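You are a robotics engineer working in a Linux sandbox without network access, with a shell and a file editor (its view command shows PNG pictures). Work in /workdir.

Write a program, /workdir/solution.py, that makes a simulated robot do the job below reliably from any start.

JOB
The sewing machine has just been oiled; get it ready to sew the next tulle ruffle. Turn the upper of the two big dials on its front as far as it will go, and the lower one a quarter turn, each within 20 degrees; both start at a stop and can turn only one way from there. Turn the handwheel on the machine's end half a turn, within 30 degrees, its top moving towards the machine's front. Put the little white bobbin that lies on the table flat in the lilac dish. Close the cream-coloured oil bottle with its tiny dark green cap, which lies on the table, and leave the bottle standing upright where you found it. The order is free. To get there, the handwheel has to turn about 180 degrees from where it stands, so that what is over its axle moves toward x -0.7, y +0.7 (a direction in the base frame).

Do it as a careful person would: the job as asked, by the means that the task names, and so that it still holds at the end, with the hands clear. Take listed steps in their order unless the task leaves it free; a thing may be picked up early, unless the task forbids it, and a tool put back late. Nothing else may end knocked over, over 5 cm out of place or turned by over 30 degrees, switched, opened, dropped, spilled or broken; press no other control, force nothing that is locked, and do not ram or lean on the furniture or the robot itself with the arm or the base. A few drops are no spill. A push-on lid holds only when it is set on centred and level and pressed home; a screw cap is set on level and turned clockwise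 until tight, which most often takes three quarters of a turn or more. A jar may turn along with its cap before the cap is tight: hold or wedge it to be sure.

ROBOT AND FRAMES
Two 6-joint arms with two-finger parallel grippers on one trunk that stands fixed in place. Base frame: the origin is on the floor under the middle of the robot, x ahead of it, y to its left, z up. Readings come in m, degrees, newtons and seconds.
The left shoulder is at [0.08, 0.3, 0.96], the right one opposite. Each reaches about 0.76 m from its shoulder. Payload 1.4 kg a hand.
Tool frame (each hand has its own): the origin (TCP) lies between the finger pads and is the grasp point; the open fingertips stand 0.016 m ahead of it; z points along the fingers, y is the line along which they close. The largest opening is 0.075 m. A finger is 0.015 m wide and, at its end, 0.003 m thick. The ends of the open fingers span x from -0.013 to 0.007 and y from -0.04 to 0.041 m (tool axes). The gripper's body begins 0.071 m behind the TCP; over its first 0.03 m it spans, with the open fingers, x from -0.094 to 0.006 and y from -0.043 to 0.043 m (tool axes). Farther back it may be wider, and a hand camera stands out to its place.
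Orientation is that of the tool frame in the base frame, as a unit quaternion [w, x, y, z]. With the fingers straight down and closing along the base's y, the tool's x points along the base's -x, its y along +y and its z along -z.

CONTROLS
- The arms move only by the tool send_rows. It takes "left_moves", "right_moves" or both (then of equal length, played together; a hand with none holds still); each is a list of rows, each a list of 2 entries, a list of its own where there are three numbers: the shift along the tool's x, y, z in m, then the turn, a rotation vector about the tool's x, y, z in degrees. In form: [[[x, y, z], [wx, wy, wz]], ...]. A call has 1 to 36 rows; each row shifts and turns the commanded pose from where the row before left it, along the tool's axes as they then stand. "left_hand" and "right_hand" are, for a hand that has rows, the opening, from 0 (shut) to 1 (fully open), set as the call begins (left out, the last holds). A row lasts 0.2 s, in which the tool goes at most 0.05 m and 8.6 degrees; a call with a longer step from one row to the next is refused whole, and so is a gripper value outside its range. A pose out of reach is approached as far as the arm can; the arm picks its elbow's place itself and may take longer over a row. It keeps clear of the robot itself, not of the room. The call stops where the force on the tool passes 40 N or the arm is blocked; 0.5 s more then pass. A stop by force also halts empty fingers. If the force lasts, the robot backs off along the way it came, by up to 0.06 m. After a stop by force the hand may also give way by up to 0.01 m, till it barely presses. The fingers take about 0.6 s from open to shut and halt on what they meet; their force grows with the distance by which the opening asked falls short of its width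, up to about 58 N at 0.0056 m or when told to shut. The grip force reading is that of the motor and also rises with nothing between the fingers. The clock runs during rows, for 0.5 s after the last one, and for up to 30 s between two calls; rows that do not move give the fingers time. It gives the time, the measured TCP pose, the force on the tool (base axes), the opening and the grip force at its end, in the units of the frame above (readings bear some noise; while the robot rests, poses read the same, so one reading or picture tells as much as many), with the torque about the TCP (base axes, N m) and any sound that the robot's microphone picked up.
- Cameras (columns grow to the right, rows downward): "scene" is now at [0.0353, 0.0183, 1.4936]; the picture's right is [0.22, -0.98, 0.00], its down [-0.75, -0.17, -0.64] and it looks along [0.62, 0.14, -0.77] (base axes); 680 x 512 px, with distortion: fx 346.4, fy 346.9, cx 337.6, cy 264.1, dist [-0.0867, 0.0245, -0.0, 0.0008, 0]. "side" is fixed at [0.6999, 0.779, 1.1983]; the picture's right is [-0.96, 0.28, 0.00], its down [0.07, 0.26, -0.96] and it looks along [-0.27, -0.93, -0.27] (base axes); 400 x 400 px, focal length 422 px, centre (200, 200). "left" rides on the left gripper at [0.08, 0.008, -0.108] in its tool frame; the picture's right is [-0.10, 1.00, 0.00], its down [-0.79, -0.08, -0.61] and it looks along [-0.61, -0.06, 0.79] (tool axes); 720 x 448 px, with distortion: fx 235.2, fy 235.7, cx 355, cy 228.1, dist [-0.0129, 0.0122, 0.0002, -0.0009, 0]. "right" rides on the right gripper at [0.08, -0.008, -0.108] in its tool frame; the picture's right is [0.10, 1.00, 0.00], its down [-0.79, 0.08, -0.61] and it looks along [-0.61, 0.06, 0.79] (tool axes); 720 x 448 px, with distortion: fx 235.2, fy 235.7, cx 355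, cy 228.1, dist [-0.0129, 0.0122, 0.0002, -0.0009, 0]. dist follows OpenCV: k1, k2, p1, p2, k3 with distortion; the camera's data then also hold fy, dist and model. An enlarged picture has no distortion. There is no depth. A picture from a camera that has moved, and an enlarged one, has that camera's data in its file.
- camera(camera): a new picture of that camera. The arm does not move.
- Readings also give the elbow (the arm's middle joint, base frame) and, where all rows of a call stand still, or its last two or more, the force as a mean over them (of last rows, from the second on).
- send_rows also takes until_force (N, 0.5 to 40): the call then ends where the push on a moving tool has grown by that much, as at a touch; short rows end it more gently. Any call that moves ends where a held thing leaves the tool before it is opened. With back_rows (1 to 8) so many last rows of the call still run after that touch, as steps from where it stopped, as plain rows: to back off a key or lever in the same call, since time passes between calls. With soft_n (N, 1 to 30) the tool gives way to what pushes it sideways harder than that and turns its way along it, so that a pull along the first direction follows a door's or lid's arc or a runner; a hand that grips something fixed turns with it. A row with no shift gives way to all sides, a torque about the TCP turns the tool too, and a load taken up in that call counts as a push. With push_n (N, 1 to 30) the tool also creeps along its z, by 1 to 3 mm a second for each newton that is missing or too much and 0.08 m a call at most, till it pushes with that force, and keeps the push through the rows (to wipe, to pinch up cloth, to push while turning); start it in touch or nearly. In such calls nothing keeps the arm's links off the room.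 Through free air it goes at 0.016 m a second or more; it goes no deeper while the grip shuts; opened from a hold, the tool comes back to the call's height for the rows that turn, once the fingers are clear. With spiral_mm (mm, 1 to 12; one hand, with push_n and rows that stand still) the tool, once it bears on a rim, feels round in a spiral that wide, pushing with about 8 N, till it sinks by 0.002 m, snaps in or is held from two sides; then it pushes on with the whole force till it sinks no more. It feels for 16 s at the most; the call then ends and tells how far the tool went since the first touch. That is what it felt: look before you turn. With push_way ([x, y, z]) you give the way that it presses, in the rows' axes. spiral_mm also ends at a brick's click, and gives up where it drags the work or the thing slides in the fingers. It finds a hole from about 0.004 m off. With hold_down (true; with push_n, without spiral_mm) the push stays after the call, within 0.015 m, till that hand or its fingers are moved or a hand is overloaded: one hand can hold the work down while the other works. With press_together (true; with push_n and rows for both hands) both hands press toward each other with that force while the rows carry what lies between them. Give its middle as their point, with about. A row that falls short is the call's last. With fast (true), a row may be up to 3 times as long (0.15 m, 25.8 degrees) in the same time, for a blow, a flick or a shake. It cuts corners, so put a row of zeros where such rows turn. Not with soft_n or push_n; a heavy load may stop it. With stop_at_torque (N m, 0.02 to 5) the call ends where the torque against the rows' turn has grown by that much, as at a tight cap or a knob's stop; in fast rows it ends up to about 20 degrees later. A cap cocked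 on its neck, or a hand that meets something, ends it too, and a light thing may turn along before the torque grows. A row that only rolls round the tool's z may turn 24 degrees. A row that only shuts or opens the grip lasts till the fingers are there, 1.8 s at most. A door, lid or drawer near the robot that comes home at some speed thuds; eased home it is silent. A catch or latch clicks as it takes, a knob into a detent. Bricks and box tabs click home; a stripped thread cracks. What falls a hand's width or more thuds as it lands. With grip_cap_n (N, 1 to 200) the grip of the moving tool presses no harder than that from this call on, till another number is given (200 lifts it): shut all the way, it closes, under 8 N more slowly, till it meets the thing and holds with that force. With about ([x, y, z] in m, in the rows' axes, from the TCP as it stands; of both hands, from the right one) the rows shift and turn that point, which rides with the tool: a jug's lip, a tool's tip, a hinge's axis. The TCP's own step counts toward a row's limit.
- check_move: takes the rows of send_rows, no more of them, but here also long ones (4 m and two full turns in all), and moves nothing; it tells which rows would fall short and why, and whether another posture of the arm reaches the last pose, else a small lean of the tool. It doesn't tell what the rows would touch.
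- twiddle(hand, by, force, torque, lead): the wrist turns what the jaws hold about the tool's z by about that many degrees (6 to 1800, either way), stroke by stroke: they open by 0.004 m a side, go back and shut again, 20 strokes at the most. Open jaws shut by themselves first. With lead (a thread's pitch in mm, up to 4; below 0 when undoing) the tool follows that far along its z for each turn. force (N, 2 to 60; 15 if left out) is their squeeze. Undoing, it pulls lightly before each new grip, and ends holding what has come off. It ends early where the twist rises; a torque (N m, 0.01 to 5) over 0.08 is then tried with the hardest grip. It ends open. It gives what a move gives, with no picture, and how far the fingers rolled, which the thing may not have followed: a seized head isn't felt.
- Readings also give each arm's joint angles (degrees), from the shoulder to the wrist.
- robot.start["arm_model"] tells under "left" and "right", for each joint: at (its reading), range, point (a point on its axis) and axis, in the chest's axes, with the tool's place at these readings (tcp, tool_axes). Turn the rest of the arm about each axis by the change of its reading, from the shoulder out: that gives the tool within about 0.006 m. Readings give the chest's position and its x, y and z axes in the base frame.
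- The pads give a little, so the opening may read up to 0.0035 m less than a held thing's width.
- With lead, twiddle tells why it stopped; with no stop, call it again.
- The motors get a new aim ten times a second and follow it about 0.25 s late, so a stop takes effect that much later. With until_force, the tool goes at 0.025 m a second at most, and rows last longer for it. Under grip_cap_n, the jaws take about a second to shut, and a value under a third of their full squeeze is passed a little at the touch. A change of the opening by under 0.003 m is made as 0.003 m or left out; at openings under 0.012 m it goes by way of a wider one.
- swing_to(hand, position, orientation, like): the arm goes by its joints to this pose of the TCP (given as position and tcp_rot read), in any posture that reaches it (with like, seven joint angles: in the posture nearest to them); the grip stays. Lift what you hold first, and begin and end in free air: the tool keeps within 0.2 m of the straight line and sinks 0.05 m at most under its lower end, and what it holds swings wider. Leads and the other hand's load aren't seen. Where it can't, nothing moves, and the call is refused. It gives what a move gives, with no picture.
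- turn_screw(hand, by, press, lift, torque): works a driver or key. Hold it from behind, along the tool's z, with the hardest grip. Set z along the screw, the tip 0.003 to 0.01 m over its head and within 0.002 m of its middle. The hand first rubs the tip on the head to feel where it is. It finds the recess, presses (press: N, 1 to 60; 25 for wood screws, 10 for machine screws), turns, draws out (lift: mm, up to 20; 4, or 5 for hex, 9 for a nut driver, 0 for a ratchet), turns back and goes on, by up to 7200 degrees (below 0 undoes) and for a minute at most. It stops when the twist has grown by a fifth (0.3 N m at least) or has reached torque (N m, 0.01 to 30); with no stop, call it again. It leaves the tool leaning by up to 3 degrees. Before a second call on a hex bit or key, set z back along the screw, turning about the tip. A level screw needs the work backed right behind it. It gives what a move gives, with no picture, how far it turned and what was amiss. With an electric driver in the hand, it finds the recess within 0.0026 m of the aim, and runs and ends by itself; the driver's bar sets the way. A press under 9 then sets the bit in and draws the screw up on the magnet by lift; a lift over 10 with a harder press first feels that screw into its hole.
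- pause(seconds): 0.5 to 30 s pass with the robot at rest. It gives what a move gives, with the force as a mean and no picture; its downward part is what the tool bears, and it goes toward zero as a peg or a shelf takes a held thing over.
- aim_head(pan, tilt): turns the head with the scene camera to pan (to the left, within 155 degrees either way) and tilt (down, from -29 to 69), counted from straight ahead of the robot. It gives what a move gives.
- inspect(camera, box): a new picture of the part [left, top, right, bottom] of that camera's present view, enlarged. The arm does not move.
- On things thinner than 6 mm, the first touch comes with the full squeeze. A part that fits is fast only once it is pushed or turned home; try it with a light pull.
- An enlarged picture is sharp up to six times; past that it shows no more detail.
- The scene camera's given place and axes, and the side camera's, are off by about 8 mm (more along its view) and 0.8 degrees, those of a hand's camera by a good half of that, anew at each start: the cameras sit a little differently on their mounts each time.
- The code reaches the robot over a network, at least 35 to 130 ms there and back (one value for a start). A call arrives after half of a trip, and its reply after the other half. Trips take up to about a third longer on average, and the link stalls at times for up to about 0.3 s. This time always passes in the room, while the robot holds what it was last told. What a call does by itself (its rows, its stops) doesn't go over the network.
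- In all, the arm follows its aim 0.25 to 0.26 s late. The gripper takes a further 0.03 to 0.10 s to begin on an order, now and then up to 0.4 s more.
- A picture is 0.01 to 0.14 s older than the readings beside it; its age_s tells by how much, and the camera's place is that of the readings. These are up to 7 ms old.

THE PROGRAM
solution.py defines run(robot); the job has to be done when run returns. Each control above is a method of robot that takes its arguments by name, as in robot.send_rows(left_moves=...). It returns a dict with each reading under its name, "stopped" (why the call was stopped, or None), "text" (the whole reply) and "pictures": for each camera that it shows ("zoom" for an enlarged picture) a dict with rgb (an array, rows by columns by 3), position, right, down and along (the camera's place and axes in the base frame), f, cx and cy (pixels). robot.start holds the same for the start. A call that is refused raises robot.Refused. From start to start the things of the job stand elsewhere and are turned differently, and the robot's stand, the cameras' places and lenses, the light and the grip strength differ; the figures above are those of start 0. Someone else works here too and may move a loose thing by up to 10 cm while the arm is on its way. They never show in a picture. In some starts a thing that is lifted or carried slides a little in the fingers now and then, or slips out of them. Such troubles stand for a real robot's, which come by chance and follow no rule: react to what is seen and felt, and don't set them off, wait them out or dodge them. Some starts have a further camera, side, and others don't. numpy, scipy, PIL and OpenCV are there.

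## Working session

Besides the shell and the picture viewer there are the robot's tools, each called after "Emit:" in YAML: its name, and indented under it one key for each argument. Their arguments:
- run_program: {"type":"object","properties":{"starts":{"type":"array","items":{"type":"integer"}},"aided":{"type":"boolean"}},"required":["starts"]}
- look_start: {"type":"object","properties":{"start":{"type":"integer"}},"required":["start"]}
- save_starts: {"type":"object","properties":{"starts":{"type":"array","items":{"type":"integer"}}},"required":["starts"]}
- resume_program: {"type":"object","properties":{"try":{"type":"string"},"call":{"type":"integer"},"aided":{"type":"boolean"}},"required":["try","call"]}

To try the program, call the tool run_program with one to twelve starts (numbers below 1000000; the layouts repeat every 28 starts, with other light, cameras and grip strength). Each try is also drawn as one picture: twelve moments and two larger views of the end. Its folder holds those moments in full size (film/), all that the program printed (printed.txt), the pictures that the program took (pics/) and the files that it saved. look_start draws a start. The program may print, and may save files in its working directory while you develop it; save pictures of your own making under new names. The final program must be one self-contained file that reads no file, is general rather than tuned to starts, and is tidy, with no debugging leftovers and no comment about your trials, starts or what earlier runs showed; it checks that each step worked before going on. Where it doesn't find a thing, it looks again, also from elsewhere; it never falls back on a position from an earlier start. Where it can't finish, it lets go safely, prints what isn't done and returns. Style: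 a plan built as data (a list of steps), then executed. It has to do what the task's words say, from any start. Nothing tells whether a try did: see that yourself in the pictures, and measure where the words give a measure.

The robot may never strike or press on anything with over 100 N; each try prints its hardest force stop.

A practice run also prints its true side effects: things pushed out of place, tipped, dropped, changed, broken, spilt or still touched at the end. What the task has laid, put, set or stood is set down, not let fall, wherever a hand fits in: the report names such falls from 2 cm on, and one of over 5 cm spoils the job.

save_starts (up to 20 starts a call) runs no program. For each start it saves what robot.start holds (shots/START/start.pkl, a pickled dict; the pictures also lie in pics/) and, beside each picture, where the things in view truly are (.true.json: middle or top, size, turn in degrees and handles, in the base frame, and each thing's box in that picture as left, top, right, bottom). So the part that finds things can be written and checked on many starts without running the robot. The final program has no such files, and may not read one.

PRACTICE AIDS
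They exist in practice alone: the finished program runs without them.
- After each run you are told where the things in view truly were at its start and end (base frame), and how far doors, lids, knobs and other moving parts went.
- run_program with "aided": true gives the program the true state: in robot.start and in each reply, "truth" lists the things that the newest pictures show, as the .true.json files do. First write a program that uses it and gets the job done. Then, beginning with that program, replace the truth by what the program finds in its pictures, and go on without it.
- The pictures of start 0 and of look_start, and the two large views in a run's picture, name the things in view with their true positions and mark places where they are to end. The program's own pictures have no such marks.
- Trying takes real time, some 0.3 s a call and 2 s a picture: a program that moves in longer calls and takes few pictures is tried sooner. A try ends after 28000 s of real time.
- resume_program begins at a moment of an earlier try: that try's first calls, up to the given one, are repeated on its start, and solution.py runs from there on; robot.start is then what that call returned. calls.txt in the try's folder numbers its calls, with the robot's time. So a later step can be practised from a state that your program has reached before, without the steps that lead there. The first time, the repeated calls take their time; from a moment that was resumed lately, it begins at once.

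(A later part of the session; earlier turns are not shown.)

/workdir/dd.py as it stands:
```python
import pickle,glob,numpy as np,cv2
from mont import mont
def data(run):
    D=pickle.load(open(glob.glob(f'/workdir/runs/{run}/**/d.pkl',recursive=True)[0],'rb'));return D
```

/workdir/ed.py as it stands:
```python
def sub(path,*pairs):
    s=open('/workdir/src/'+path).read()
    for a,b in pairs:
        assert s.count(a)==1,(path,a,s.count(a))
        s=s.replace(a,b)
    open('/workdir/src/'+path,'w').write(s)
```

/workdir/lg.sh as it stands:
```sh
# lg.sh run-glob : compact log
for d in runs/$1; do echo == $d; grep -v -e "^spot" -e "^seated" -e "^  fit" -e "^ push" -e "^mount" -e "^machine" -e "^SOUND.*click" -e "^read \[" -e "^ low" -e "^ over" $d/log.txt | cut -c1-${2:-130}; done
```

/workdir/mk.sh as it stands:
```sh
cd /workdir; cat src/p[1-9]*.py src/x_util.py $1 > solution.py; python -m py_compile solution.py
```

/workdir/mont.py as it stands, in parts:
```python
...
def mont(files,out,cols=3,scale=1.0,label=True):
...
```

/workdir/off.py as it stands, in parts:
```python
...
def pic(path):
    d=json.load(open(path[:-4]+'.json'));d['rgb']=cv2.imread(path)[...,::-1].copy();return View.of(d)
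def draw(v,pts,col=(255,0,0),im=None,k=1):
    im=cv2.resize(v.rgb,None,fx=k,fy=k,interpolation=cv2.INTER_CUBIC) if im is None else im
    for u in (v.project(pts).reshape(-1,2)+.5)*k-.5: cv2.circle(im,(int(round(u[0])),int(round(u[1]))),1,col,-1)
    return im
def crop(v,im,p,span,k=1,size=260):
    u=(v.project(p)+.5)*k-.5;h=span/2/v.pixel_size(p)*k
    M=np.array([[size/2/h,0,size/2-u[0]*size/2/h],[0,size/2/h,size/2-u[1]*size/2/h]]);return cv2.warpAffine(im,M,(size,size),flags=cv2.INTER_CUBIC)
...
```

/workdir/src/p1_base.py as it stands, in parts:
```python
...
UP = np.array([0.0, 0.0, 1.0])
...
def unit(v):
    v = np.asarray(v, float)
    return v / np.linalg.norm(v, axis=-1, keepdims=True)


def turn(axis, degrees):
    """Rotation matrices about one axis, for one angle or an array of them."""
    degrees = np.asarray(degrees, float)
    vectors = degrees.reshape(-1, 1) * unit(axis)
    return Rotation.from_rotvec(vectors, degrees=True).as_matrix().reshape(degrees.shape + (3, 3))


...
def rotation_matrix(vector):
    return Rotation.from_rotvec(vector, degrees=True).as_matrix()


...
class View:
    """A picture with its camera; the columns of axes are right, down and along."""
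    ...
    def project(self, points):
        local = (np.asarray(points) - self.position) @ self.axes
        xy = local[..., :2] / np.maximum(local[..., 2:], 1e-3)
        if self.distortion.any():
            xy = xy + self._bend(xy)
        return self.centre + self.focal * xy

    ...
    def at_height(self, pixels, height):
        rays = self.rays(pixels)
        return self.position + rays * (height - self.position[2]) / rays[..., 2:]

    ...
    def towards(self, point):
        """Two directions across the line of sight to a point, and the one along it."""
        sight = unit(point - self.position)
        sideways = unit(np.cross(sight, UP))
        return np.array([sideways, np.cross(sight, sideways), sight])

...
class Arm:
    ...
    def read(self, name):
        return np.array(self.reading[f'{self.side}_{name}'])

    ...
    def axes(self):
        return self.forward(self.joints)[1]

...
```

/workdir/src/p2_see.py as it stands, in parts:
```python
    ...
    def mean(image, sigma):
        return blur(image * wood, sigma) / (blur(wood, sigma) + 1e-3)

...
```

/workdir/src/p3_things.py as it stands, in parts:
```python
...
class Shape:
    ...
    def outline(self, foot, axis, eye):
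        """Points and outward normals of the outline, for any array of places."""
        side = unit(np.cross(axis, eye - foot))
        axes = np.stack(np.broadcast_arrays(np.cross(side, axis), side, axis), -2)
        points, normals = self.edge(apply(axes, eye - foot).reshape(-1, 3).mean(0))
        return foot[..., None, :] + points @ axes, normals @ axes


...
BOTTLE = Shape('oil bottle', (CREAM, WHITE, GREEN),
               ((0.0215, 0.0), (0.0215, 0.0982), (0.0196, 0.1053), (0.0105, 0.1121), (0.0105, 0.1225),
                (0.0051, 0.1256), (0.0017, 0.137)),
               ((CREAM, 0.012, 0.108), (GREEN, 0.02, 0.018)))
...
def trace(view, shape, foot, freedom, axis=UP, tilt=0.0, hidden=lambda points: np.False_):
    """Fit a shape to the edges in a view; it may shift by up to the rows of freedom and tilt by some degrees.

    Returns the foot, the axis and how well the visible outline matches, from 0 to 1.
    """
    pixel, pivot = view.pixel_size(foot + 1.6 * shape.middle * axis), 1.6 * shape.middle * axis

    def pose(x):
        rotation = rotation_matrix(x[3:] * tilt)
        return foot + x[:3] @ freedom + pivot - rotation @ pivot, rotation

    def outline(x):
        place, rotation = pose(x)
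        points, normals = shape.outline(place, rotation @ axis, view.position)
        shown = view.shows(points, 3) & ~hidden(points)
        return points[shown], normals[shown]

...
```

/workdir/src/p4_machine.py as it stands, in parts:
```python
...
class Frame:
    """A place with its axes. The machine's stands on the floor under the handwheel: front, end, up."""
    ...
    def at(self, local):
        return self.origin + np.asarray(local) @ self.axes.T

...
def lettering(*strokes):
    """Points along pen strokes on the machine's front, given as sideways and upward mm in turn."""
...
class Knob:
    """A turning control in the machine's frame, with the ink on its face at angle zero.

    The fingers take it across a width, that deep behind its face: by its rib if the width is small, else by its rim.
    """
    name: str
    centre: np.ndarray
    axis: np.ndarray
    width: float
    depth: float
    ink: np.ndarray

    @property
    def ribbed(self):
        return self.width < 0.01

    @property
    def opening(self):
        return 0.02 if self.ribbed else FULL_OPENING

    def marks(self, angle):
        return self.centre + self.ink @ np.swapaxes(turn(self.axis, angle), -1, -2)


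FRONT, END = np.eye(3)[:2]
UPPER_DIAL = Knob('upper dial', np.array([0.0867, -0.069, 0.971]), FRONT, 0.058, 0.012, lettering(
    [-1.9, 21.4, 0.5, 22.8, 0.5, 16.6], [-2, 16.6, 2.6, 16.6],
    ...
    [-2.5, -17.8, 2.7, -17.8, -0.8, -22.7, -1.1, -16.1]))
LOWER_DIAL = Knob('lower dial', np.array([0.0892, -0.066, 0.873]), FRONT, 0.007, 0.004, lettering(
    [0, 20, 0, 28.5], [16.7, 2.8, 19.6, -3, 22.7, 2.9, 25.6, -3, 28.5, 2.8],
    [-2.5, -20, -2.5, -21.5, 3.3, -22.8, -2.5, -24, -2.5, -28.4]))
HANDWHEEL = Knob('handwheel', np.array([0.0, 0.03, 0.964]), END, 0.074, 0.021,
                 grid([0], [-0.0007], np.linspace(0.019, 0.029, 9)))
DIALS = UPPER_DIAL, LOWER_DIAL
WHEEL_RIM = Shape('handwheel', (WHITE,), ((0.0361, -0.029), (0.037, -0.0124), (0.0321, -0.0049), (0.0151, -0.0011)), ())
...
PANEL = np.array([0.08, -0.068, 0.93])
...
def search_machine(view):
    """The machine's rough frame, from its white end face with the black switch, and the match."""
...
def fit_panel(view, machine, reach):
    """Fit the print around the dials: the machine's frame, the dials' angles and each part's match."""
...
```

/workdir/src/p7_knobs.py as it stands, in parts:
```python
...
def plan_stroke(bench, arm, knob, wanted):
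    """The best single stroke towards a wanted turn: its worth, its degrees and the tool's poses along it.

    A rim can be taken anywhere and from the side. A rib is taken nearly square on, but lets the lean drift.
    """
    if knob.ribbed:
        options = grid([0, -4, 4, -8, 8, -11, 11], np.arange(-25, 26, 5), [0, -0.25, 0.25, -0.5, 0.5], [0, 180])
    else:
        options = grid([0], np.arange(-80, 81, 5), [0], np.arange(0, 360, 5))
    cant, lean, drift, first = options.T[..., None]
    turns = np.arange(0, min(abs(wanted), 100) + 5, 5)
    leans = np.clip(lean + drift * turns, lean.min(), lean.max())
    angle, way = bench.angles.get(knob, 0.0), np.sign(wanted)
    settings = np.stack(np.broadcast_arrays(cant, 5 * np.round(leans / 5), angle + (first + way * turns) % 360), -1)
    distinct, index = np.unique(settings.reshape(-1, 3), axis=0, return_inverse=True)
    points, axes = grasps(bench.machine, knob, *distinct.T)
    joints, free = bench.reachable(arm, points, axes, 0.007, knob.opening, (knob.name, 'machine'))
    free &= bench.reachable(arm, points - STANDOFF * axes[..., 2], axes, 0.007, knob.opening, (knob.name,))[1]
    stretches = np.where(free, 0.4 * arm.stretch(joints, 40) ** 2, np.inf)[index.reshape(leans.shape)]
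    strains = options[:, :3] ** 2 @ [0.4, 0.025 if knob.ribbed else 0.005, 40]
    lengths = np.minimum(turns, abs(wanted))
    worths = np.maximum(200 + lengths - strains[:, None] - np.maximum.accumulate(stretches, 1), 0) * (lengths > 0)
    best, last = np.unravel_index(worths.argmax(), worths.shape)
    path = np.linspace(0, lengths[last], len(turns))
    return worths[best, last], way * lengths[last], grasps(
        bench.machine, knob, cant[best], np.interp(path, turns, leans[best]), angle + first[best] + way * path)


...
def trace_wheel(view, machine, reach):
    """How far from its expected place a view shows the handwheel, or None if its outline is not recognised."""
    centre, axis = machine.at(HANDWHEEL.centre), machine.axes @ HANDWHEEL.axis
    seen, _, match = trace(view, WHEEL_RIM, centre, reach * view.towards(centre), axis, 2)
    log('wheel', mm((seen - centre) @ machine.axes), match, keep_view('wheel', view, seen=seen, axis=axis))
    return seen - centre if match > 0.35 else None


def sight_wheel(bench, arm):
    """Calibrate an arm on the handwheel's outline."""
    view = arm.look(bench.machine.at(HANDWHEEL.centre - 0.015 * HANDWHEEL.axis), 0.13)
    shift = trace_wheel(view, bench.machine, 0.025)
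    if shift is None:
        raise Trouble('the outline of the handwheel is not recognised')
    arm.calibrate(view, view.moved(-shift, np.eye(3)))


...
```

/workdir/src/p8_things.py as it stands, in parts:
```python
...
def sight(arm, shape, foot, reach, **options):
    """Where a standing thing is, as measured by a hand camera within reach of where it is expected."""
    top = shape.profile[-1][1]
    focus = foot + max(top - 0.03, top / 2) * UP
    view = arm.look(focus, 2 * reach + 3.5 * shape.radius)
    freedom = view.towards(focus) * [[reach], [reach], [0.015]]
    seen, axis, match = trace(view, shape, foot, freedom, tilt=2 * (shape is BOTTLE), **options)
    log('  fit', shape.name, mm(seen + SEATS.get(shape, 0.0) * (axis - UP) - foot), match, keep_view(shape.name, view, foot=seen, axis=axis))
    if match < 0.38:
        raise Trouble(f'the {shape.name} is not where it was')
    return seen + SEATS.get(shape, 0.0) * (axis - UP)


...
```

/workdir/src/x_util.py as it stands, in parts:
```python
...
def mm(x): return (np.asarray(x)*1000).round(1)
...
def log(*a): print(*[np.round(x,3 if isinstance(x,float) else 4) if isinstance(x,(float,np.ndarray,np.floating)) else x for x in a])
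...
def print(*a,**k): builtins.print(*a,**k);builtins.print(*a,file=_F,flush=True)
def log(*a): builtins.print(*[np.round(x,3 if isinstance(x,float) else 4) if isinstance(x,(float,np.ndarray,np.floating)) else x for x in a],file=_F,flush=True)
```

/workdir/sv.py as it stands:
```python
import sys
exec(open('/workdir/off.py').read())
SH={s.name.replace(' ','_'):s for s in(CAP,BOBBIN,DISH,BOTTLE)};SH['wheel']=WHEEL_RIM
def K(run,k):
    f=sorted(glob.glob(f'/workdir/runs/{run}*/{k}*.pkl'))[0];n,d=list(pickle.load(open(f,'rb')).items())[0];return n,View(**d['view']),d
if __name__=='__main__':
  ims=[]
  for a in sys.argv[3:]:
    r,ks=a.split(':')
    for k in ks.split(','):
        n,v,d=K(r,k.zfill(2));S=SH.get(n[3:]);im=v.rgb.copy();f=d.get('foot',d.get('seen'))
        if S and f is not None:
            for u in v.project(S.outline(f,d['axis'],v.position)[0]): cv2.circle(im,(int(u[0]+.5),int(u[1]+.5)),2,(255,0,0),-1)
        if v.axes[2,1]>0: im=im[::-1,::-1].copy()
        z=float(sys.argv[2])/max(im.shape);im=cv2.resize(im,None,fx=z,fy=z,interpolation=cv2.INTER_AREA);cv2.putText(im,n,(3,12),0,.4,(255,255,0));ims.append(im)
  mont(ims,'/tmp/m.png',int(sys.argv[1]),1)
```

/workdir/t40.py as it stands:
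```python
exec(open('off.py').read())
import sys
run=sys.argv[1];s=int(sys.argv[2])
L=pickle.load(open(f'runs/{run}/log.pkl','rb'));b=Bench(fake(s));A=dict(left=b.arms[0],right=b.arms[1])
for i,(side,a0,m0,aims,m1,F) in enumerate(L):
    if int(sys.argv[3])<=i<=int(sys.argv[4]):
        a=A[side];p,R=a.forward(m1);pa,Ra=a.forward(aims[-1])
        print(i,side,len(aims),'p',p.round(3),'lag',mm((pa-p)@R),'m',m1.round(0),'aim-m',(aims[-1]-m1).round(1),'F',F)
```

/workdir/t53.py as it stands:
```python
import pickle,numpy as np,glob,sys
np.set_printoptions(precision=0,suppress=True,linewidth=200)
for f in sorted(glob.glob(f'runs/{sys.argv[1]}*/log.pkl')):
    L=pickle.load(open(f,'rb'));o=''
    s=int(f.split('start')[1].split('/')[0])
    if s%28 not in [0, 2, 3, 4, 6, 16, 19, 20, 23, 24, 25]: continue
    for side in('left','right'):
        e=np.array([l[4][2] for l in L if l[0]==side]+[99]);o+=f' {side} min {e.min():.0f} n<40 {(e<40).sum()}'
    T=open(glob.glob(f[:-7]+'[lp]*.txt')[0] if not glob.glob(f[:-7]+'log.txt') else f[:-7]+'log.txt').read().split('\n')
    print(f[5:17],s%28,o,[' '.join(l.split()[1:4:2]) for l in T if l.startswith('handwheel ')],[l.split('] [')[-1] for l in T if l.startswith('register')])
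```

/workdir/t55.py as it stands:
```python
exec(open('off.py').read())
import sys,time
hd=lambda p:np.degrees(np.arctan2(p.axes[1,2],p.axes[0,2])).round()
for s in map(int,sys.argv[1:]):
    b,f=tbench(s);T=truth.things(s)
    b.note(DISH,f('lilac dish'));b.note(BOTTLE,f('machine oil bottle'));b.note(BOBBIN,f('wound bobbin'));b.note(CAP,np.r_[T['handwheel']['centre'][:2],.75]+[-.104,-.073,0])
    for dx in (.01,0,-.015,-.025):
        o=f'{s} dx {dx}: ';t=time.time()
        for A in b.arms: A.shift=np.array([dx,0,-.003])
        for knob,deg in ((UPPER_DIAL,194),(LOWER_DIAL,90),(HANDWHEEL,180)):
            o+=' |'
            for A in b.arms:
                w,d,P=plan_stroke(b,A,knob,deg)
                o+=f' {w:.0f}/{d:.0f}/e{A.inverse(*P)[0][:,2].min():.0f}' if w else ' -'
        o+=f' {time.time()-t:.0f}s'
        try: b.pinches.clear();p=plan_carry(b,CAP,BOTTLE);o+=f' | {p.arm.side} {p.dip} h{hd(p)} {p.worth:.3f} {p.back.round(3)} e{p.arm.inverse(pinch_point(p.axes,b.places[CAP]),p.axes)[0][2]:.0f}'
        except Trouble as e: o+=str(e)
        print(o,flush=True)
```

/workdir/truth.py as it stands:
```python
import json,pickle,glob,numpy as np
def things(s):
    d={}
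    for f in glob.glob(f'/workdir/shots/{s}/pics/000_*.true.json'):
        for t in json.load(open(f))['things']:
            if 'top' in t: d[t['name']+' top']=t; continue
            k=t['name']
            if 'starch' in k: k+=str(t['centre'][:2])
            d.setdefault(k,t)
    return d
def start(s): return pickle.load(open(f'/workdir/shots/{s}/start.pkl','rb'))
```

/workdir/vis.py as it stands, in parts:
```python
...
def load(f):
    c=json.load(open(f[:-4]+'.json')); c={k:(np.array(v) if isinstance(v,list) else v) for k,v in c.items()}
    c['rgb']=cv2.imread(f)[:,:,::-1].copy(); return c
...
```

```bash
cd /workdir && sh lg.sh 036_start164 110 | grep -v "^ text None" | sed -n '1,3p;/^handwheel/,/^carry bobbin/p'; python t53.py 036 | cut -c1-250
```

```text
== runs/036_start164
register left [-0.1 -0.2 -0.1 -0.3 -0.5 -1.8] [ 0.8 14.5  3.5]
register right [ 0.4 -0.2 -0.2 -1.3  3.6 -1.4] [-9.4 12.9  2. ]
handwheel left 210.498 25.0 [ 0.766   0.     -0.6428] [ 0.766  -0.     -0.6428]
wheel [ 1.  -3.   4.7] 0.687 07_wheel
 in [ 1.8  1.9 -0.8] [-9.7  4.1 -0.6]
 grip 0.073 [ 1.8  2.5 -0.4] [-1.5 -0.4  1.3]
 turned 25.0 25.13 0.073 [ 0.9  3.8 -3.3] [-9.1  2.9 -0.1]
handwheel left 209.371 25.0 [ 0.766   0.     -0.6428] [ 0.766  -0.     -0.6428]
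wheel [ 0.7 -3.6 -0.8] 0.739 08_wheel
 in [ 1.8  1.3 -1.7] [-10.2   3.1   0.1]
 grip 0.074 [ 1.8  1.8 -1.3] [-9.8  3.6  0.3]
 turned 25.0 24.601 0.074 [ 1.1  3.5 -4.7] [-15.2   7.2   2.2]
handwheel left 208.256 25.0 [ 0.766   0.     -0.6428] [ 0.766  -0.     -0.6428]
wheel [-1.6  4.1  1.2] 0.724 09_wheel
 in [ 1.5  2.6 -1.1] [-9.2  4.6  0.7]
 grip 0.074 [ 1.7  3.2 -0.8] [-10.4   4.8  -0.2]
 turned 25.0 24.778 0.074 [ 0.6  4.7 -4.6] [-20.6  10.2   1.4]
handwheel left 207.534 20.0 [ 0.7071  0.     -0.7071] [ 0.7071 -0.     -0.7071]
wheel [ 0.9 -1.8 -1.9] 0.744 10_wheel
 in [ 1.3  1.  -1. ] [-9.2  3.6  0.9]
 grip 0.074 [ 1.3  1.6 -0.8] [-11.1   4.9   2.3]
 turned 20.0 19.157 0.074 [ 1.2  3.1 -3.4] [-23.6  11.2   4.8]
handwheel left 208.654 25.0 [ 0.766   0.     -0.6428] [ 0.766  -0.     -0.6428]
wheel [-15.7  -4.    1.1] 0.556 11_wheel
handwheel left 0.0 0.0 [-0.9848  0.     -0.1736] [-0.9848  0.     -0.1736]
turn the handwheel half a turn: the left hand cannot take the handwheel as it stands
wheel [28.5 35.3 30.9] 0.671 12_wheel
read handwheel 105.0 0.8027 13_read
wheel [-2.  17.2  9.9] 0.41 14_wheel
handwheel right 218.235 35.0 [-0.5736 -0.     -0.8192] [-0.5736  0.     -0.8192]
wheel [15.   8.9 -1.7] 0.7 15_wheel
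 in [-22.8  15.2   0.1] [-23.5 -10.8   5.2]
 grip 0.015 [-25.3  17.9   1.6] [-17.2  -8.7   4. ]
 turned 35.0 2.324 0.015 [-25.1  19.7   3.5] [-17.2  -8.7   4. ]
turn the handwheel half a turn: the fingers have missed the handwheel
wheel [30.3 36.8 31.8] 0.659 16_wheel
read handwheel 193.0 0.863 17_read
carry bobbin left 90 0.027 [-0.1736  0.9848 -0.    ] [0.   0.   0.07]
036_start160 20  left min 40 n<40 0 right min 36 n<40 4 ['left 20.0', 'left 20.0', 'left 20.0', 'left 20.0', 'left 20.0', 'left 20.0', 'left 20.0', 'left 20.0', 'left 20.0', 'right -15.0'] [' 9.5 -1.7 -0.2]', '-15.3   0.9  -7.3]']
036_start163 23  left min 42 n<40 0 right min 44 n<40 0 ['right 50.0', 'right 50.0', 'right 50.0', 'right 30.0'] ['-2.4 10.2  3.1]', '2.1 1.7 3.2]']
036_start164 24  left min 31 n<40 17 right min 48 n<40 0 ['left 25.0', 'left 25.0', 'left 25.0', 'left 20.0', 'left 25.0', 'left 0.0', 'right 35.0'] [' 0.8 14.5  3.5]', '-9.4 12.9  2. ]']
```

```bash
cd /workdir && grep -n "^wheel\|^machine\|^read" runs/036_start164/log.txt | sed -n 1,40p | cut -c1-80 | awk 'NR>6' | head -24; python sv.py 4 330 '036_start164:05,06,10,11,12,14,15,16'
```

```text
28:read [180. 359.] [0.9746 0.9565 0.9298]
39:machine [0.9746 0.971  0.9123]
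40:read [180.  89.] [0.9831 0.971  0.9649]
41:machine [0.9746 0.9565 0.9649]
42:wheel [29.2 35.7 30.9] 0.663 04_wheel
43:read handwheel 2.0 0.7941 05_read
44:wheel [21.8 19.7 11.8] 0.779 06_wheel
46:wheel [ 1.  -3.   4.7] 0.687 07_wheel
52:wheel [ 0.7 -3.6 -0.8] 0.739 08_wheel
58:wheel [-1.6  4.1  1.2] 0.724 09_wheel
64:wheel [ 0.9 -1.8 -1.9] 0.744 10_wheel
70:wheel [-15.7  -4.    1.1] 0.556 11_wheel
73:machine [0.9576 0.971  0.9649]
74:wheel [28.5 35.3 30.9] 0.671 12_wheel
75:read handwheel 105.0 0.8027 13_read
76:wheel [-2.  17.2  9.9] 0.41 14_wheel
78:wheel [15.   8.9 -1.7] 0.7 15_wheel
84:machine [0.9915 0.971  0.9474]
85:wheel [30.3 36.8 31.8] 0.659 16_wheel
86:read handwheel 193.0 0.863 17_read
87:machine [0.9831 0.971  0.9474]
104:machine [1.     0.971  0.9474]
107:machine [0.9746 0.9565 0.9298]
140:machine [0.9915 0.971  0.9474]
```

View /tmp/m.png

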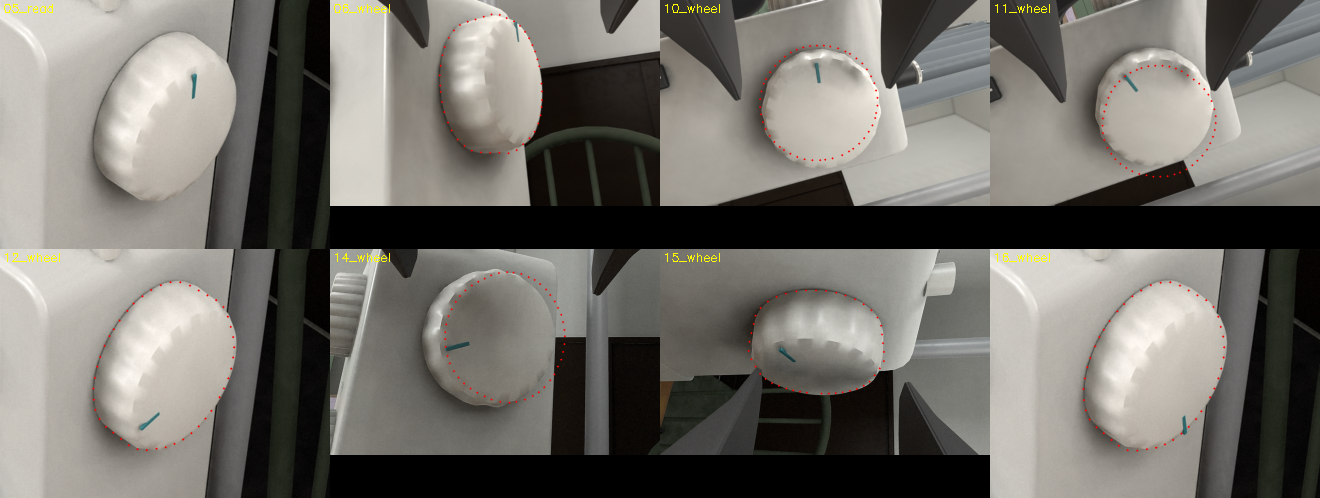

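```bash
cd /workdir && head -30 runs/036_start164/log.txt | grep -v "^ text" | cut -c1-150; cat > t57.py <<'E'
exec(open('off.py').read())
import sys
for run in sys.argv[1:]:
    s=int(run.split('start')[1]);T=truth.things(s%28);true=np.array(T['handwheel']['pivot'])*[1,1,0]
    P=sorted(glob.glob(f'runs/{run}/pics/*.png'));k=[i for i,p in enumerate(P) if p.endswith('_scene.png') and '000_' not in p]
    rough,_=search_machine(pic(P[k[0]]));o=run+f' rough {np.degrees(np.arctan2(rough.axes[1,0],rough.axes[0,0])):.0f}'
    for i in [k[0]+1]+[j+1 for j in k[1:6]]:
        view=pic(P[i]);fitted,_,m=fit_panel(view,rough,.012);h=np.degrees(np.arctan2(fitted.axes[1, 0], fitted.axes[0, 0]));axes=turn(UP,h)
        rough=Frame(view.at_height(view.project(fitted.at(PANEL)), PANEL[2]) - axes @ PANEL, axes)
        o+=f' | {h:.1f} {mm(rough.origin-true)[:2].round()}'
    print(o,flush=True)
E
python t57.py 036_start164 036_start163 036_start160 036_start150
```

```text
mount [-0.0028  0.0004  0.0038]
mount [-0.0047 -0.0043  0.0058]
machine [0.9237 1.     0.9123]
machine [0.9407 0.9855 0.8947]
spot saucer [0.6583 0.0365 0.75  ] 0.795 0.447 00_saucer
spot dish [0.4158 0.1583 0.75  ] 0.851 0.664 01_dish
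spot oil bottle [ 0.4372 -0.0012  0.75  ] 0.931 0.761 02_oil_bottle
register left [-0.1 -0.2 -0.1 -0.3 -0.5 -1.8] [ 0.8 14.5  3.5]
register right [ 0.4 -0.2 -0.2 -1.3  3.6 -1.4] [-9.4 12.9  2. ]
read [  0. 359.] [0.9746 1.     0.9298]
panel [0.87 1.   1.  ] [25.3 -0.1 -9.7] [-0.8  0.3 -0.7] [-0.1 -0.2 -0.1 -0.3 -0.5 -1.8] [ 0.8 14.5  3.5]
panel [0.79 0.99 1.  ] [ 0.4  0.3 -1.3] [-0.1  0.1 -0.2] [-0.1  0.1 -0.  -0.7 -1.6 -1.3] [26.1 16.1 -3.3]
upper dial left 300.0 100.0 [-0. -0. -1.] [-0. -0. -1.]
 in [ 1.   3.  -0.7] [-11.8   2.2   2.6]
 grip 0.057 [ 1.2 -0.  -0.3] [-3.7  1.7  0.9]
SOUND {} ['heard: click']
 turned 100.0 99.095 0.057 [ 0.9  1.7 -0.9] [-6.   0.4  0.3]
upper dial left 294.0 94.0 [-0. -0. -1.] [ 0.  0. -1.]
 in [ 1.7  3.8 -0.8] [-7.3  2.3  1.8]
 grip 0.057 [ 0.6  0.  -0.4] [-5.9  1.2  1.7]
 turned 94.0 80.456 0.057 [ 1.1  1.9 -1.3] [-1.5  0.8  0.4]
machine [0.9492 0.9565 0.9123]
spot saucer [0.6579 0.0348 0.75  ] 0.8 0.46 03_saucer
read [180. 359.] [0.9661 0.9565 0.9298]
machine [0.9407 0.971  0.9123]
read [180. 359.] [0.9746 0.9565 0.9298]
panel [0.89 0.99 1.  ] [ 24.8   0.1 -10.4] [-0.7  0.4 -0.7] [-0.1 -0.2 -0.1 -0.3 -0.5 -1.8] [ 0.8 14.5  3.5]
panel [0.81 1.   1.  ] [0.1 0.  0.1] [ 0.   0.  -0.1] [-0.1  0.2  0.  -0.6 -1.5 -1.3] [26.1 15.9 -3.4]
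036_start164 rough 139 | 135.0 [24. 11.] | 135.2 [24. 11.] | 135.4 [24. 11.] | 135.4 [24. 11.] | 135.3 [24. 11.] | 135.3 [24. 11.]
036_start163 rough 135 | 134.7 [10.  2.] | 134.8 [10.  2.] | 134.9 [10.  2.] | 135.0 [10.  2.] | 134.8 [10.  2.] | 134.9 [10.  2.]
036_start160 rough 135 | 135.3 [-2.  1.] | 135.3 [-2.  1.] | 135.3 [-2.  1.] | 135.3 [-2.  1.] | 135.4 [-2.  1.] | 135.4 [-2.  1.]
036_start150 rough 139 | 135.0 [ 4. -0.] | 134.9 [ 4. -0.] | 135.1 [ 5. -0.] | 135.1 [ 5. -0.] | 135.1 [5. 0.] | 135.1 [5. 0.]
```

```bash
cd /workdir && python - <<'E'
import pickle
L=pickle.load(open('runs/036_start164/log.pkl','rb'));print([i for i,l in enumerate(L) if l[0]=='right'][:30])
E
python t40.py 036_start164 24 0 400 | grep right | sed -n 5,22p | cut -c1-170; ls runs/036_start164/film; grep -c "" runs/036_start164/calls.txt
```

```text
[2, 3, 6, 7, 98, 99, 100, 101, 102, 103, 104, 105, 106, 107, 108, 109, 110, 111, 112, 113, 135, 136, 137, 138, 139, 140, 141, 142, 143, 144]
98 right 5 p [ 0.414 -0.352  1.096] lag [-1.4 -1.3 -0.7] m [-10. -35. 145. -19.  87.   1.] aim-m [-0.4 -0.3  0.1 -0.3 -0.5 -0.1] F [-0.4 -0.3  0.1]
99 right 15 p [ 0.705 -0.04   0.987] lag [6.9 0.8 2.7] m [23. 55. 49.  8. 94.  4.] aim-m [ 0.2  0.8 -0.6  0.7  0.3  0.2] F [-3.1 -1.3 -0.2]
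100 right 5 p [ 0.705 -0.04   0.987] lag [6.8 0.6 2.7] m [23. 55. 48.  8. 94.  4.] aim-m [ 0.1  0.8 -0.6  0.6  0.3  0.2] F [-5.6 -3.4 -0.5]
101 right 4 p [ 0.703 -0.041  1.016] lag [-11.8   1.1  -5.3] m [23. 52. 48.  9. 94.  4.] aim-m [ 0.1 -1.3  0.5 -0.5  0.  -0.1] F [8.1 1.8 0.5]
102 right 17 p [ 0.743 -0.033  0.974] lag [ -6.  -10.8   1.8] m [ 19.  62.  61. -22.  95. 105.] aim-m [-0.2  0.7  0.5 -0.2  0.2  0.1] F [5.7 2.5 0.8]
103 right 5 p [ 0.736 -0.029  0.961] lag [ 4.5  9.3 -2.1] m [ 20.  61.  64. -24.  96. 105.] aim-m [ 0.2 -0.8 -0.1  0.1  0.2  0.1] F [ 1.3 -2.2 -0.6]
104 right 3 p [ 0.736 -0.028  0.962] lag [ 7.1 17.2 -2.8] m [ 20.  61.  64. -24.  96. 105.] aim-m [ 0.2 -1.1 -0.5 -0.4  0.1  0.1] F [-1.  -0.2 -1.3]
105 right 3 p [ 0.736 -0.027  0.965] lag [ 6.7 19.3 -2.9] m [ 20.  61.  64. -25.  96. 105.] aim-m [ 0.1 -1.2 -0.5 -0.3  0.   0.1] F [ 2.6  0.6 -3.1]
106 right 3 p [ 0.737 -0.029  0.967] lag [ 4.3 19.4 -2.3] m [ 20.  61.  64. -25.  96. 105.] aim-m [-0.  -1.1 -0.6 -0.4  0.   0.1] F [ 5.8  2.5 -2.8]
107 right 3 p [ 0.737 -0.028  0.968] lag [ 4.3 12.1 -1.9] m [ 20.  61.  63. -25.  96. 105.] aim-m [ 0.2 -0.9 -0.4  0.2  0.3  0.1] F [-0.7 -0.5 -1.5]
108 right 13 p [ 0.767 -0.048  0.973] lag [ 20.3 -19.3   1.3] m [ 18.  67.  50. -16.  97. 104.] aim-m [ 1.4  2.5 -1.3 -1.4 -1.8  0.8] F [-23.5 -10.8   5.2]
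109 right 5 p [ 0.769 -0.05   0.975] lag [ 23.1 -21.6  -1.2] m [ 18.  67.  49. -17.  98. 103.] aim-m [ 1.4  2.1 -0.8 -0.5 -3.1  2. ] F [-17.2  -8.7   4. ]
110 right 5 p [ 0.771 -0.053  0.984] lag [ 23.3 -32.2  -0.8] m [ 18.  67.  49. -17.  98. 104.] aim-m [ 1.7  2.5 -0.5 -0.3 -2.7  0.7] F [-17.7  -9.4   3.9]
111 right 7 p [ 0.737 -0.056  0.994] lag [-1.6  1.1 -2.3] m [ 18.  56.  68. -26.  98. 104.] aim-m [ 0.  -0.8  1.   0.1  0.6  0.3] F [7.1 2.8 0.2]
112 right 11 p [ 0.601 -0.178  1.28 ] lag [-2.5  4.9 -3.2] m [ 10.   9.  91. -23.  95.  73.] aim-m [-0.1 -0.9  0.4  0.1 -0.1 -0.2] F [4.9 2.2 2.6]
113 right 13 p [ 0.414 -0.353  1.101] lag [ 4. -1. -2.] m [-10. -35. 145. -19.  86.   2.] aim-m [-0.2 -0.4  0.5  0.4 -0.1 -0.4] F [3.8 1.1 1.7]
135 right 5 p [ 0.412 -0.354  1.096] lag [-0.5  0.3 -0.4] m [-11. -35. 145. -18.  86.   1.] aim-m [-0.  -0.1  0.   0.  -0.1 -0.2] F [ 1.8 -0.6  0.4]
136 right 14 p [ 0.576 -0.081  0.812] lag [2.5 0.9 3. ] m [ 27.  47.  86.   5. 110.  24.] aim-m [ 0.2  0.8 -0.8  0.4  0.4  0.2] F [-4.4 -3.6  1.4]
00_0s.png
01_27s.png
02_63s.png
03_111s.png
04_157s.png
05_216s.png
06_299s.png
07_369s.png
08_475s.png
09_541s.png
10_552s.png
11_563s.png
333
```

```bash
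cd /workdir && cat > t58.py <<'E'
exec(open('off.py').read())
W=[]
for r in sorted(glob.glob('runs/02[6-9]*')+glob.glob('runs/03*')):
    if not glob.glob(r+'/log.txt'): continue
    for l in open(r+'/log.txt'):
        if l.startswith('wheel'):
            k=l.split()[-1];d=list(pickle.load(open(f'{r}/{k}.pkl','rb')).values())[0];v=View(**d['view'])
            sh=np.array(l.split('[')[1].split(']')[0].split(),float)/1000
            if np.linalg.norm(v.position-d['seen'])>.4: continue
            M=turn(UP,135);W.append(dict(name=r[5:8]+r[14:]+'_'+k[:2],view=d['view'],seen=d['seen'],axis=d['axis'],centre=d['seen']-M@sh,match=float(l.split()[-2]),ang=np.degrees(np.arccos(unit(v.position-d['seen'])@d['axis'])),dist=np.linalg.norm(v.position-d['seen'])))
for w in W:
    im=w['view']['rgb']
pickle.dump(W,open('/tmp/W.pkl','wb'));print(len(W))
A=np.array([[w['ang'],w['match'],w['dist']] for w in W])
for lo in range(0,100,10):
    m=(A[:,0]>=lo)&(A[:,0]<lo+10)
    if m.any(): print(lo,m.sum(),np.percentile(A[m,1],[0,25,50,100]).round(2),A[m,2].mean().round(3))
F=sorted([w for w in W if w['ang']<40],key=lambda w:w['match']);ims=[];seen=set()
for w in F:
    key=(w['name'][:-3],round(w['ang']/10))
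    if key in seen: continue
    seen.add(key);v=View(**w['view']);im=draw(v,WHEEL_RIM.outline(w['seen'],w['axis'],v.position)[0]);im=crop(v,im,w['seen']-.01*w['axis'],.11,size=220)
    cv2.putText(im,f"{w['name']} {w['ang']:.0f} {w['match']:.2f}",(3,12),0,.4,(255,255,0));ims.append(im)
mont(ims[:18],'/tmp/m.png',6,1)
E
python t58.py
```

```text
133
10 4 [0.56 0.64 0.7  0.74] 0.166
20 55 [0.41 0.53 0.56 0.74] 0.173
30 16 [0.4  0.49 0.53 0.68] 0.211
40 3 [0.52 0.55 0.58 0.58] 0.218
60 3 [0.7  0.74 0.78 0.79] 0.162
70 14 [0.71 0.74 0.77 0.8 ] 0.169
80 33 [0.65 0.74 0.76 0.84] 0.168
90 3 [0.61 0.66 0.71 0.73] 0.173
```

View /tmp/m.png

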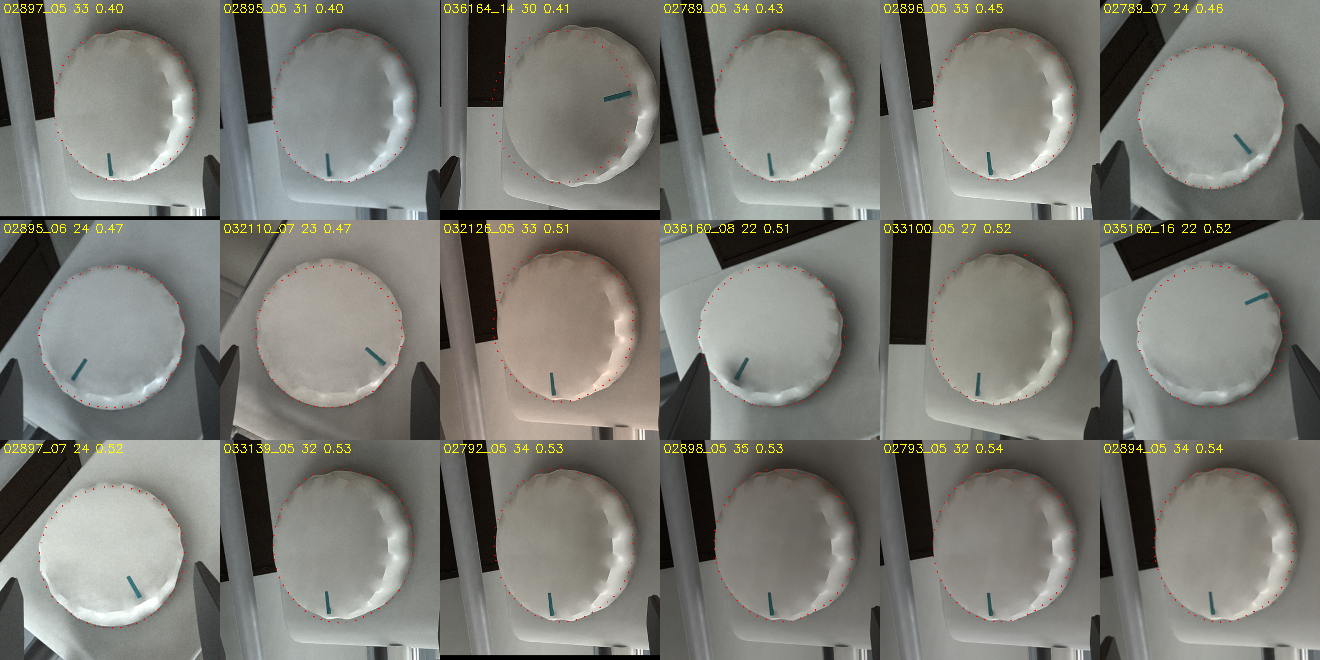

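```bash
cd /workdir && cat > t59.py <<'E'
exec(open('off.py').read())
W=pickle.load(open('/tmp/W.pkl','rb'));ims=[]
for w in W:
    if w['name'] in('036164_07','036164_10','036164_11'):
        v=View(**w['view']);P=WHEEL_RIM.outline(w['seen'],w['axis'],v.position)[0];print(w['name'],len(P),w['ang'])
        im=draw(v,P);ims.append(crop(v,im,w['seen']-.01*w['axis'],.12,size=330))
        for r in(.008,.025,.035):
            s,a,m=trace(v,WHEEL_RIM,w['centre'],r*v.towards(w['centre']),w['axis'],2);print('  ',r,mm(s-w['centre']),round(m,2))
e=np.linalg.norm(v.edges,axis=-1) if 0 else None
v=View(**[w for w in W if w['name']=='036164_11'][0]['view']);e=(np.linalg.norm(v.edges,axis=-1)*255).astype(np.uint8);w=[w for w in W if w['name']=='036164_11'][0]
ims.append(crop(v,np.dstack([e]*3),w['seen']-.01*w['axis'],.12,size=330))
mont(ims,'/tmp/m.png',4,1)
E
python t59.py
```

```text
036164_07 50 23.391918057475355
   0.008 [1.1 2.4 4.6] 0.66
   0.025 [1.5 2.9 4.7] 0.7
   0.035 [1.3 3.3 4.7] 0.71
036164_10 50 18.781741398832164
   0.008 [ 0.7  2.  -2. ] 0.7
   0.025 [ 0.7  2.1 -1.8] 0.75
   0.035 [ 0.7  1.9 -1.9] 0.74
036164_11 50 28.605068162590435
   0.008 [-0.  -1.3  0.5] 0.7
   0.025 [ 0.6 -2.9  1. ] 0.73
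   0.035 [-0.2 -1.   0.9] 0.71
```

View /tmp/m.png

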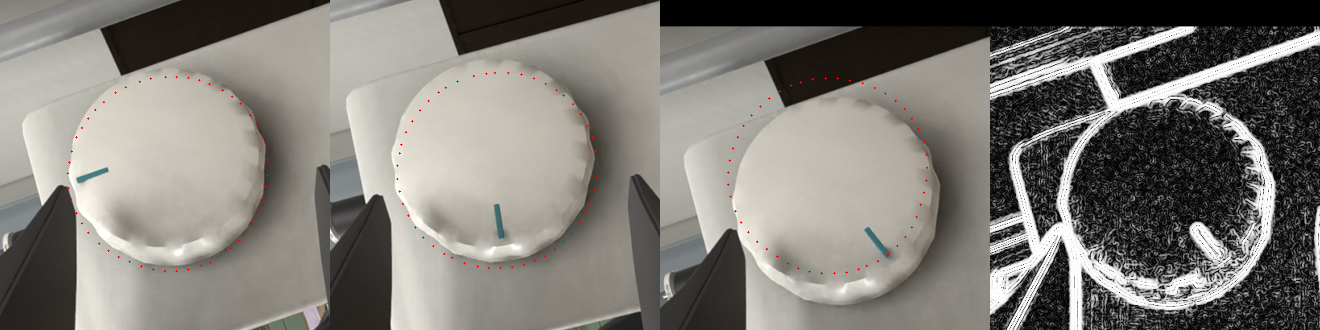

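```bash
cd /workdir && python - <<'E'
from ed import sub
sub('p3_things.py',("rotation = rotation_matrix(x[3:] * tilt)","rotation = rotation_matrix(tilt * np.tanh(x[3:] / 2))"),
("it may shift by up to the rows of freedom and tilt by some degrees.","it may shift by about the rows of freedom and tilt by up to some degrees."))
sub('p8_things.py',("tilt=2 * (shape is BOTTLE)","tilt=5 * (shape is BOTTLE)"))
E
cat > t60.py <<'E'
exec(open('off.py').read())
import sys
W=pickle.load(open('/tmp/W.pkl','rb'));tilt=float(sys.argv[1]);R=[]
for w in W:
    v=View(**w['view']);s,a,m=trace(v,WHEEL_RIM,w['centre'],.035*v.towards(w['centre']),w['axis'],tilt)
    R.append((w['ang'],w['match'],m,np.linalg.norm(s-w['seen'])*1000,np.degrees(np.arccos(min(a@w['axis'],1)))))
    if R[-1][3]>4 or m<.42: print(tilt,w['name'],np.round(R[-1],2),mm(s-w['centre']))
R=np.array(R)
for m in (R[:,0]<50,R[:,0]>=50): print(tilt,np.percentile(R[m],[0,10,50,90],axis=0).round(2).T[1:].tolist())
E
(python t60.py 0 >/tmp/a.txt & python t60.py 3 >/tmp/b.txt; wait); cat /tmp/a.txt /tmp/b.txt
```

```text
0.0 02894_07 [103.57   0.81   0.65  21.31   0.  ] [  7.6 -16.8 -11.8]
0.0 02895_05 [30.55  0.4   0.4   0.35  0.  ] [-4.7  2.4  5.2]
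0.0 02896_05 [32.97  0.45  0.52  5.3   0.  ] [-8.8 -0.9  5.4]
0.0 02897_05 [32.88  0.4   0.37  1.72  0.  ] [-9.6  0.8  8.2]
0.0 032110_05 [25.19  0.6   0.52 10.24  0.  ] [ 2.1 -0.3 -2. ]
0.0 032110_07 [22.7   0.47  0.56  5.57  0.  ] [-0.7  0.1 -2.3]
0.0 032111_07 [24.96  0.68  0.66  4.21  0.  ] [-1.4 -1.2 -2.6]
0.0 035160_12 [20.42  0.54  0.51  4.09  0.  ] [ 0.8 -0.3  2.1]
0.0 036163_05 [25.98  0.64  0.59  4.01  0.  ] [-11.9  -3.3   2.5]
0.0 036163_08 [78.54  0.8   0.69  5.09  0.  ] [-3.8  1.8  0.4]
0.0 036164_08 [23.42  0.74  0.69  5.36  0.  ] [ 1.3 -2.3 -0.6]
0.0 036164_10 [18.78  0.74  0.64  4.81  0.  ] [ 0.1 -2.8 -1.4]
0.0 036164_11 [28.61  0.56  0.71 15.8   0.  ] [-1.2 -3.9  0.3]
0.0 036164_14 [29.86  0.41  0.49 17.11  0.  ] [-27.2  -9.    8.1]
0.0 [[0.4, 0.48, 0.55, 0.68], [0.37, 0.49, 0.56, 0.67], [0.29, 0.65, 1.67, 4.13], [0.0, 0.0, 0.0, 0.0]]
0.0 [[0.61, 0.71, 0.76, 0.81], [0.59, 0.66, 0.71, 0.79], [0.12, 0.47, 1.3, 1.8], [0.0, 0.0, 0.0, 0.0]]
3.0 02789_05 [34.37  0.43  0.41  2.91  2.18] [ 1.  -6.4  1.4]
3.0 02896_05 [32.97  0.45  0.54  5.07  1.32] [-8.5 -0.4  5.1]
3.0 02897_05 [32.88  0.4   0.41  1.7   2.15] [-12.6  -0.4   7.3]
3.0 032110_05 [25.19  0.6   0.53  9.23  3.16] [ 2.4  0.8 -2.6]
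3.0 032110_07 [22.7   0.47  0.56  5.18  2.63] [ 0.   0.1 -1.5]
3.0 036150_05 [33.28  0.57  0.6   4.22  0.74] [-11.5  -1.5   7. ]
3.0 036164_08 [23.42  0.74  0.67  4.09  2.68] [ 1.4 -1.  -0.6]
3.0 036164_11 [28.61  0.56  0.72 15.43  2.61] [-0.1 -1.8  0.5]
3.0 036164_14 [29.86  0.41  0.51 17.36  0.84] [-27.4  -8.9   8.2]
3.0 [[0.4, 0.48, 0.55, 0.68], [0.41, 0.51, 0.56, 0.67], [0.18, 0.33, 1.14, 3.74], [0.44, 0.79, 2.04, 3.04]]
3.0 [[0.61, 0.71, 0.76, 0.81], [0.61, 0.71, 0.76, 0.81], [0.01, 0.02, 0.16, 0.47], [0.29, 0.95, 1.87, 2.89]]
```

```bash
cd /workdir && grep -h "^handwheel" runs/02[5-9]*/log.txt runs/03*/log.txt | sed 's/\[ */[/g' | awk '{print $2,$5}' | sort | uniq -c; python - <<'E'
from ed import sub
sub('p4_machine.py',("""    The fingers take it across a width, that deep behind its face: by its rib if the width is small, else by its rim.
""","""    The fingers take it across a width, that deep behind its face and at one of some leans to its axle:
    by its rib if the width is small, else by its rim.
"""),("""    depth: float
    ink""","""    depth: float
    leans: np.ndarray
    ink"""),
("FRONT, 0.058, 0.012, lettering(","FRONT, 0.058, 0.012, np.r_[-70:71:10], lettering("),
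("FRONT, 0.007, 0.004, lettering(","FRONT, 0.007, 0.004, np.r_[-25:26:5], lettering("),
("END, 0.074, 0.021,\n","END, 0.074, 0.021, np.r_[-80:-44:5, 45:81:5],\n"))
sub('p7_knobs.py',("np.arange(-25, 26, 5), [0, -0.25","knob.leans, [0, -0.25"),("np.arange(-80, 81, 5), [0]","knob.leans, [0]"),
("reach * view.towards(centre), axis, 2)","reach * view.towards(centre), axis, 3)"),
("HANDWHEEL.axis), 0.13)\n    shift = trace_wheel(view, bench.machine, 0.025)","HANDWHEEL.axis), 0.15)\n    shift = trace_wheel(view, bench.machine, 0.035)"))
E
python t55.py 20 1 26 | cut -c1-100; sh mk.sh /dev/null
```

```text
      2 left [-0.6428
      1 left [-0.7071
     12 left [-0.766
      4 left [-0.866
      2 left [-0.9397
      1 left [-0.9848
      3 left [0.7071
     42 left [0.766
      1 right [-0.5736
      8 right [-0.6428
      4 right [-0.7071
     37 right [-0.766
      4 right [0.766
20 dx 0.01:  | 300/100/e54 - | 264/90/e45 - | 218/30/e41 232/45/e46 6s | right 42 h0.0 0.010 [-0.064
20 dx 0:  | 300/100/e47 - | 237/90/e42 - | 206/20/e38 231/45/e38 5s | right 42 h0.0 0.010 [-0.064 -0
20 dx -0.015:  | 292/100/e36 - | 223/90/e42 - | - 211/30/e35 6s | right 42 h0.0 0.010 [-0.064 -0.   
20 dx -0.025:  | 269/70/e39 - | 113/10/e31 - | - - 5s | right 42 h0.0 0.010 [-0.064 -0.     0.029] e
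1 dx 0.01:  | 300/100/e110 - | 278/90/e97 - | 262/75/e52 215/25/e73 6s | left 60 h-40.0 0.010 [-0.02
1 dx 0:  | 300/100/e107 - | 278/90/e93 - | 262/75/e46 215/25/e69 6s | left 60 h-40.0 0.010 [-0.027  
1 dx -0.015:  | 300/100/e102 - | 278/90/e88 - | 262/75/e50 215/25/e64 5s | left 60 h-40.0 0.010 [-0.
1 dx -0.025:  | 300/100/e99 - | 278/90/e85 - | 262/75/e44 215/25/e60 6s | left 60 h-40.0 0.010 [-0.0
26 dx 0.01:  | 300/100/e121 237/45/e49 | 278/90/e100 - | 258/70/e47 277/90/e39 6s | left 55 h-35.0 0
26 dx 0:  | 300/100/e118 237/45/e44 | 278/90/e97 - | 258/70/e41 269/85/e37 5s | left 55 h-35.0 0.010
26 dx -0.015:  | 300/100/e114 232/40/e48 | 278/90/e92 - | 258/70/e49 261/75/e38 6s | left 55 h-35.0 
26 dx -0.025:  | 300/100/e111 232/40/e42 | 278/90/e88 - | 258/70/e43 254/70/e37 6s | left 55 h-35.0 
```

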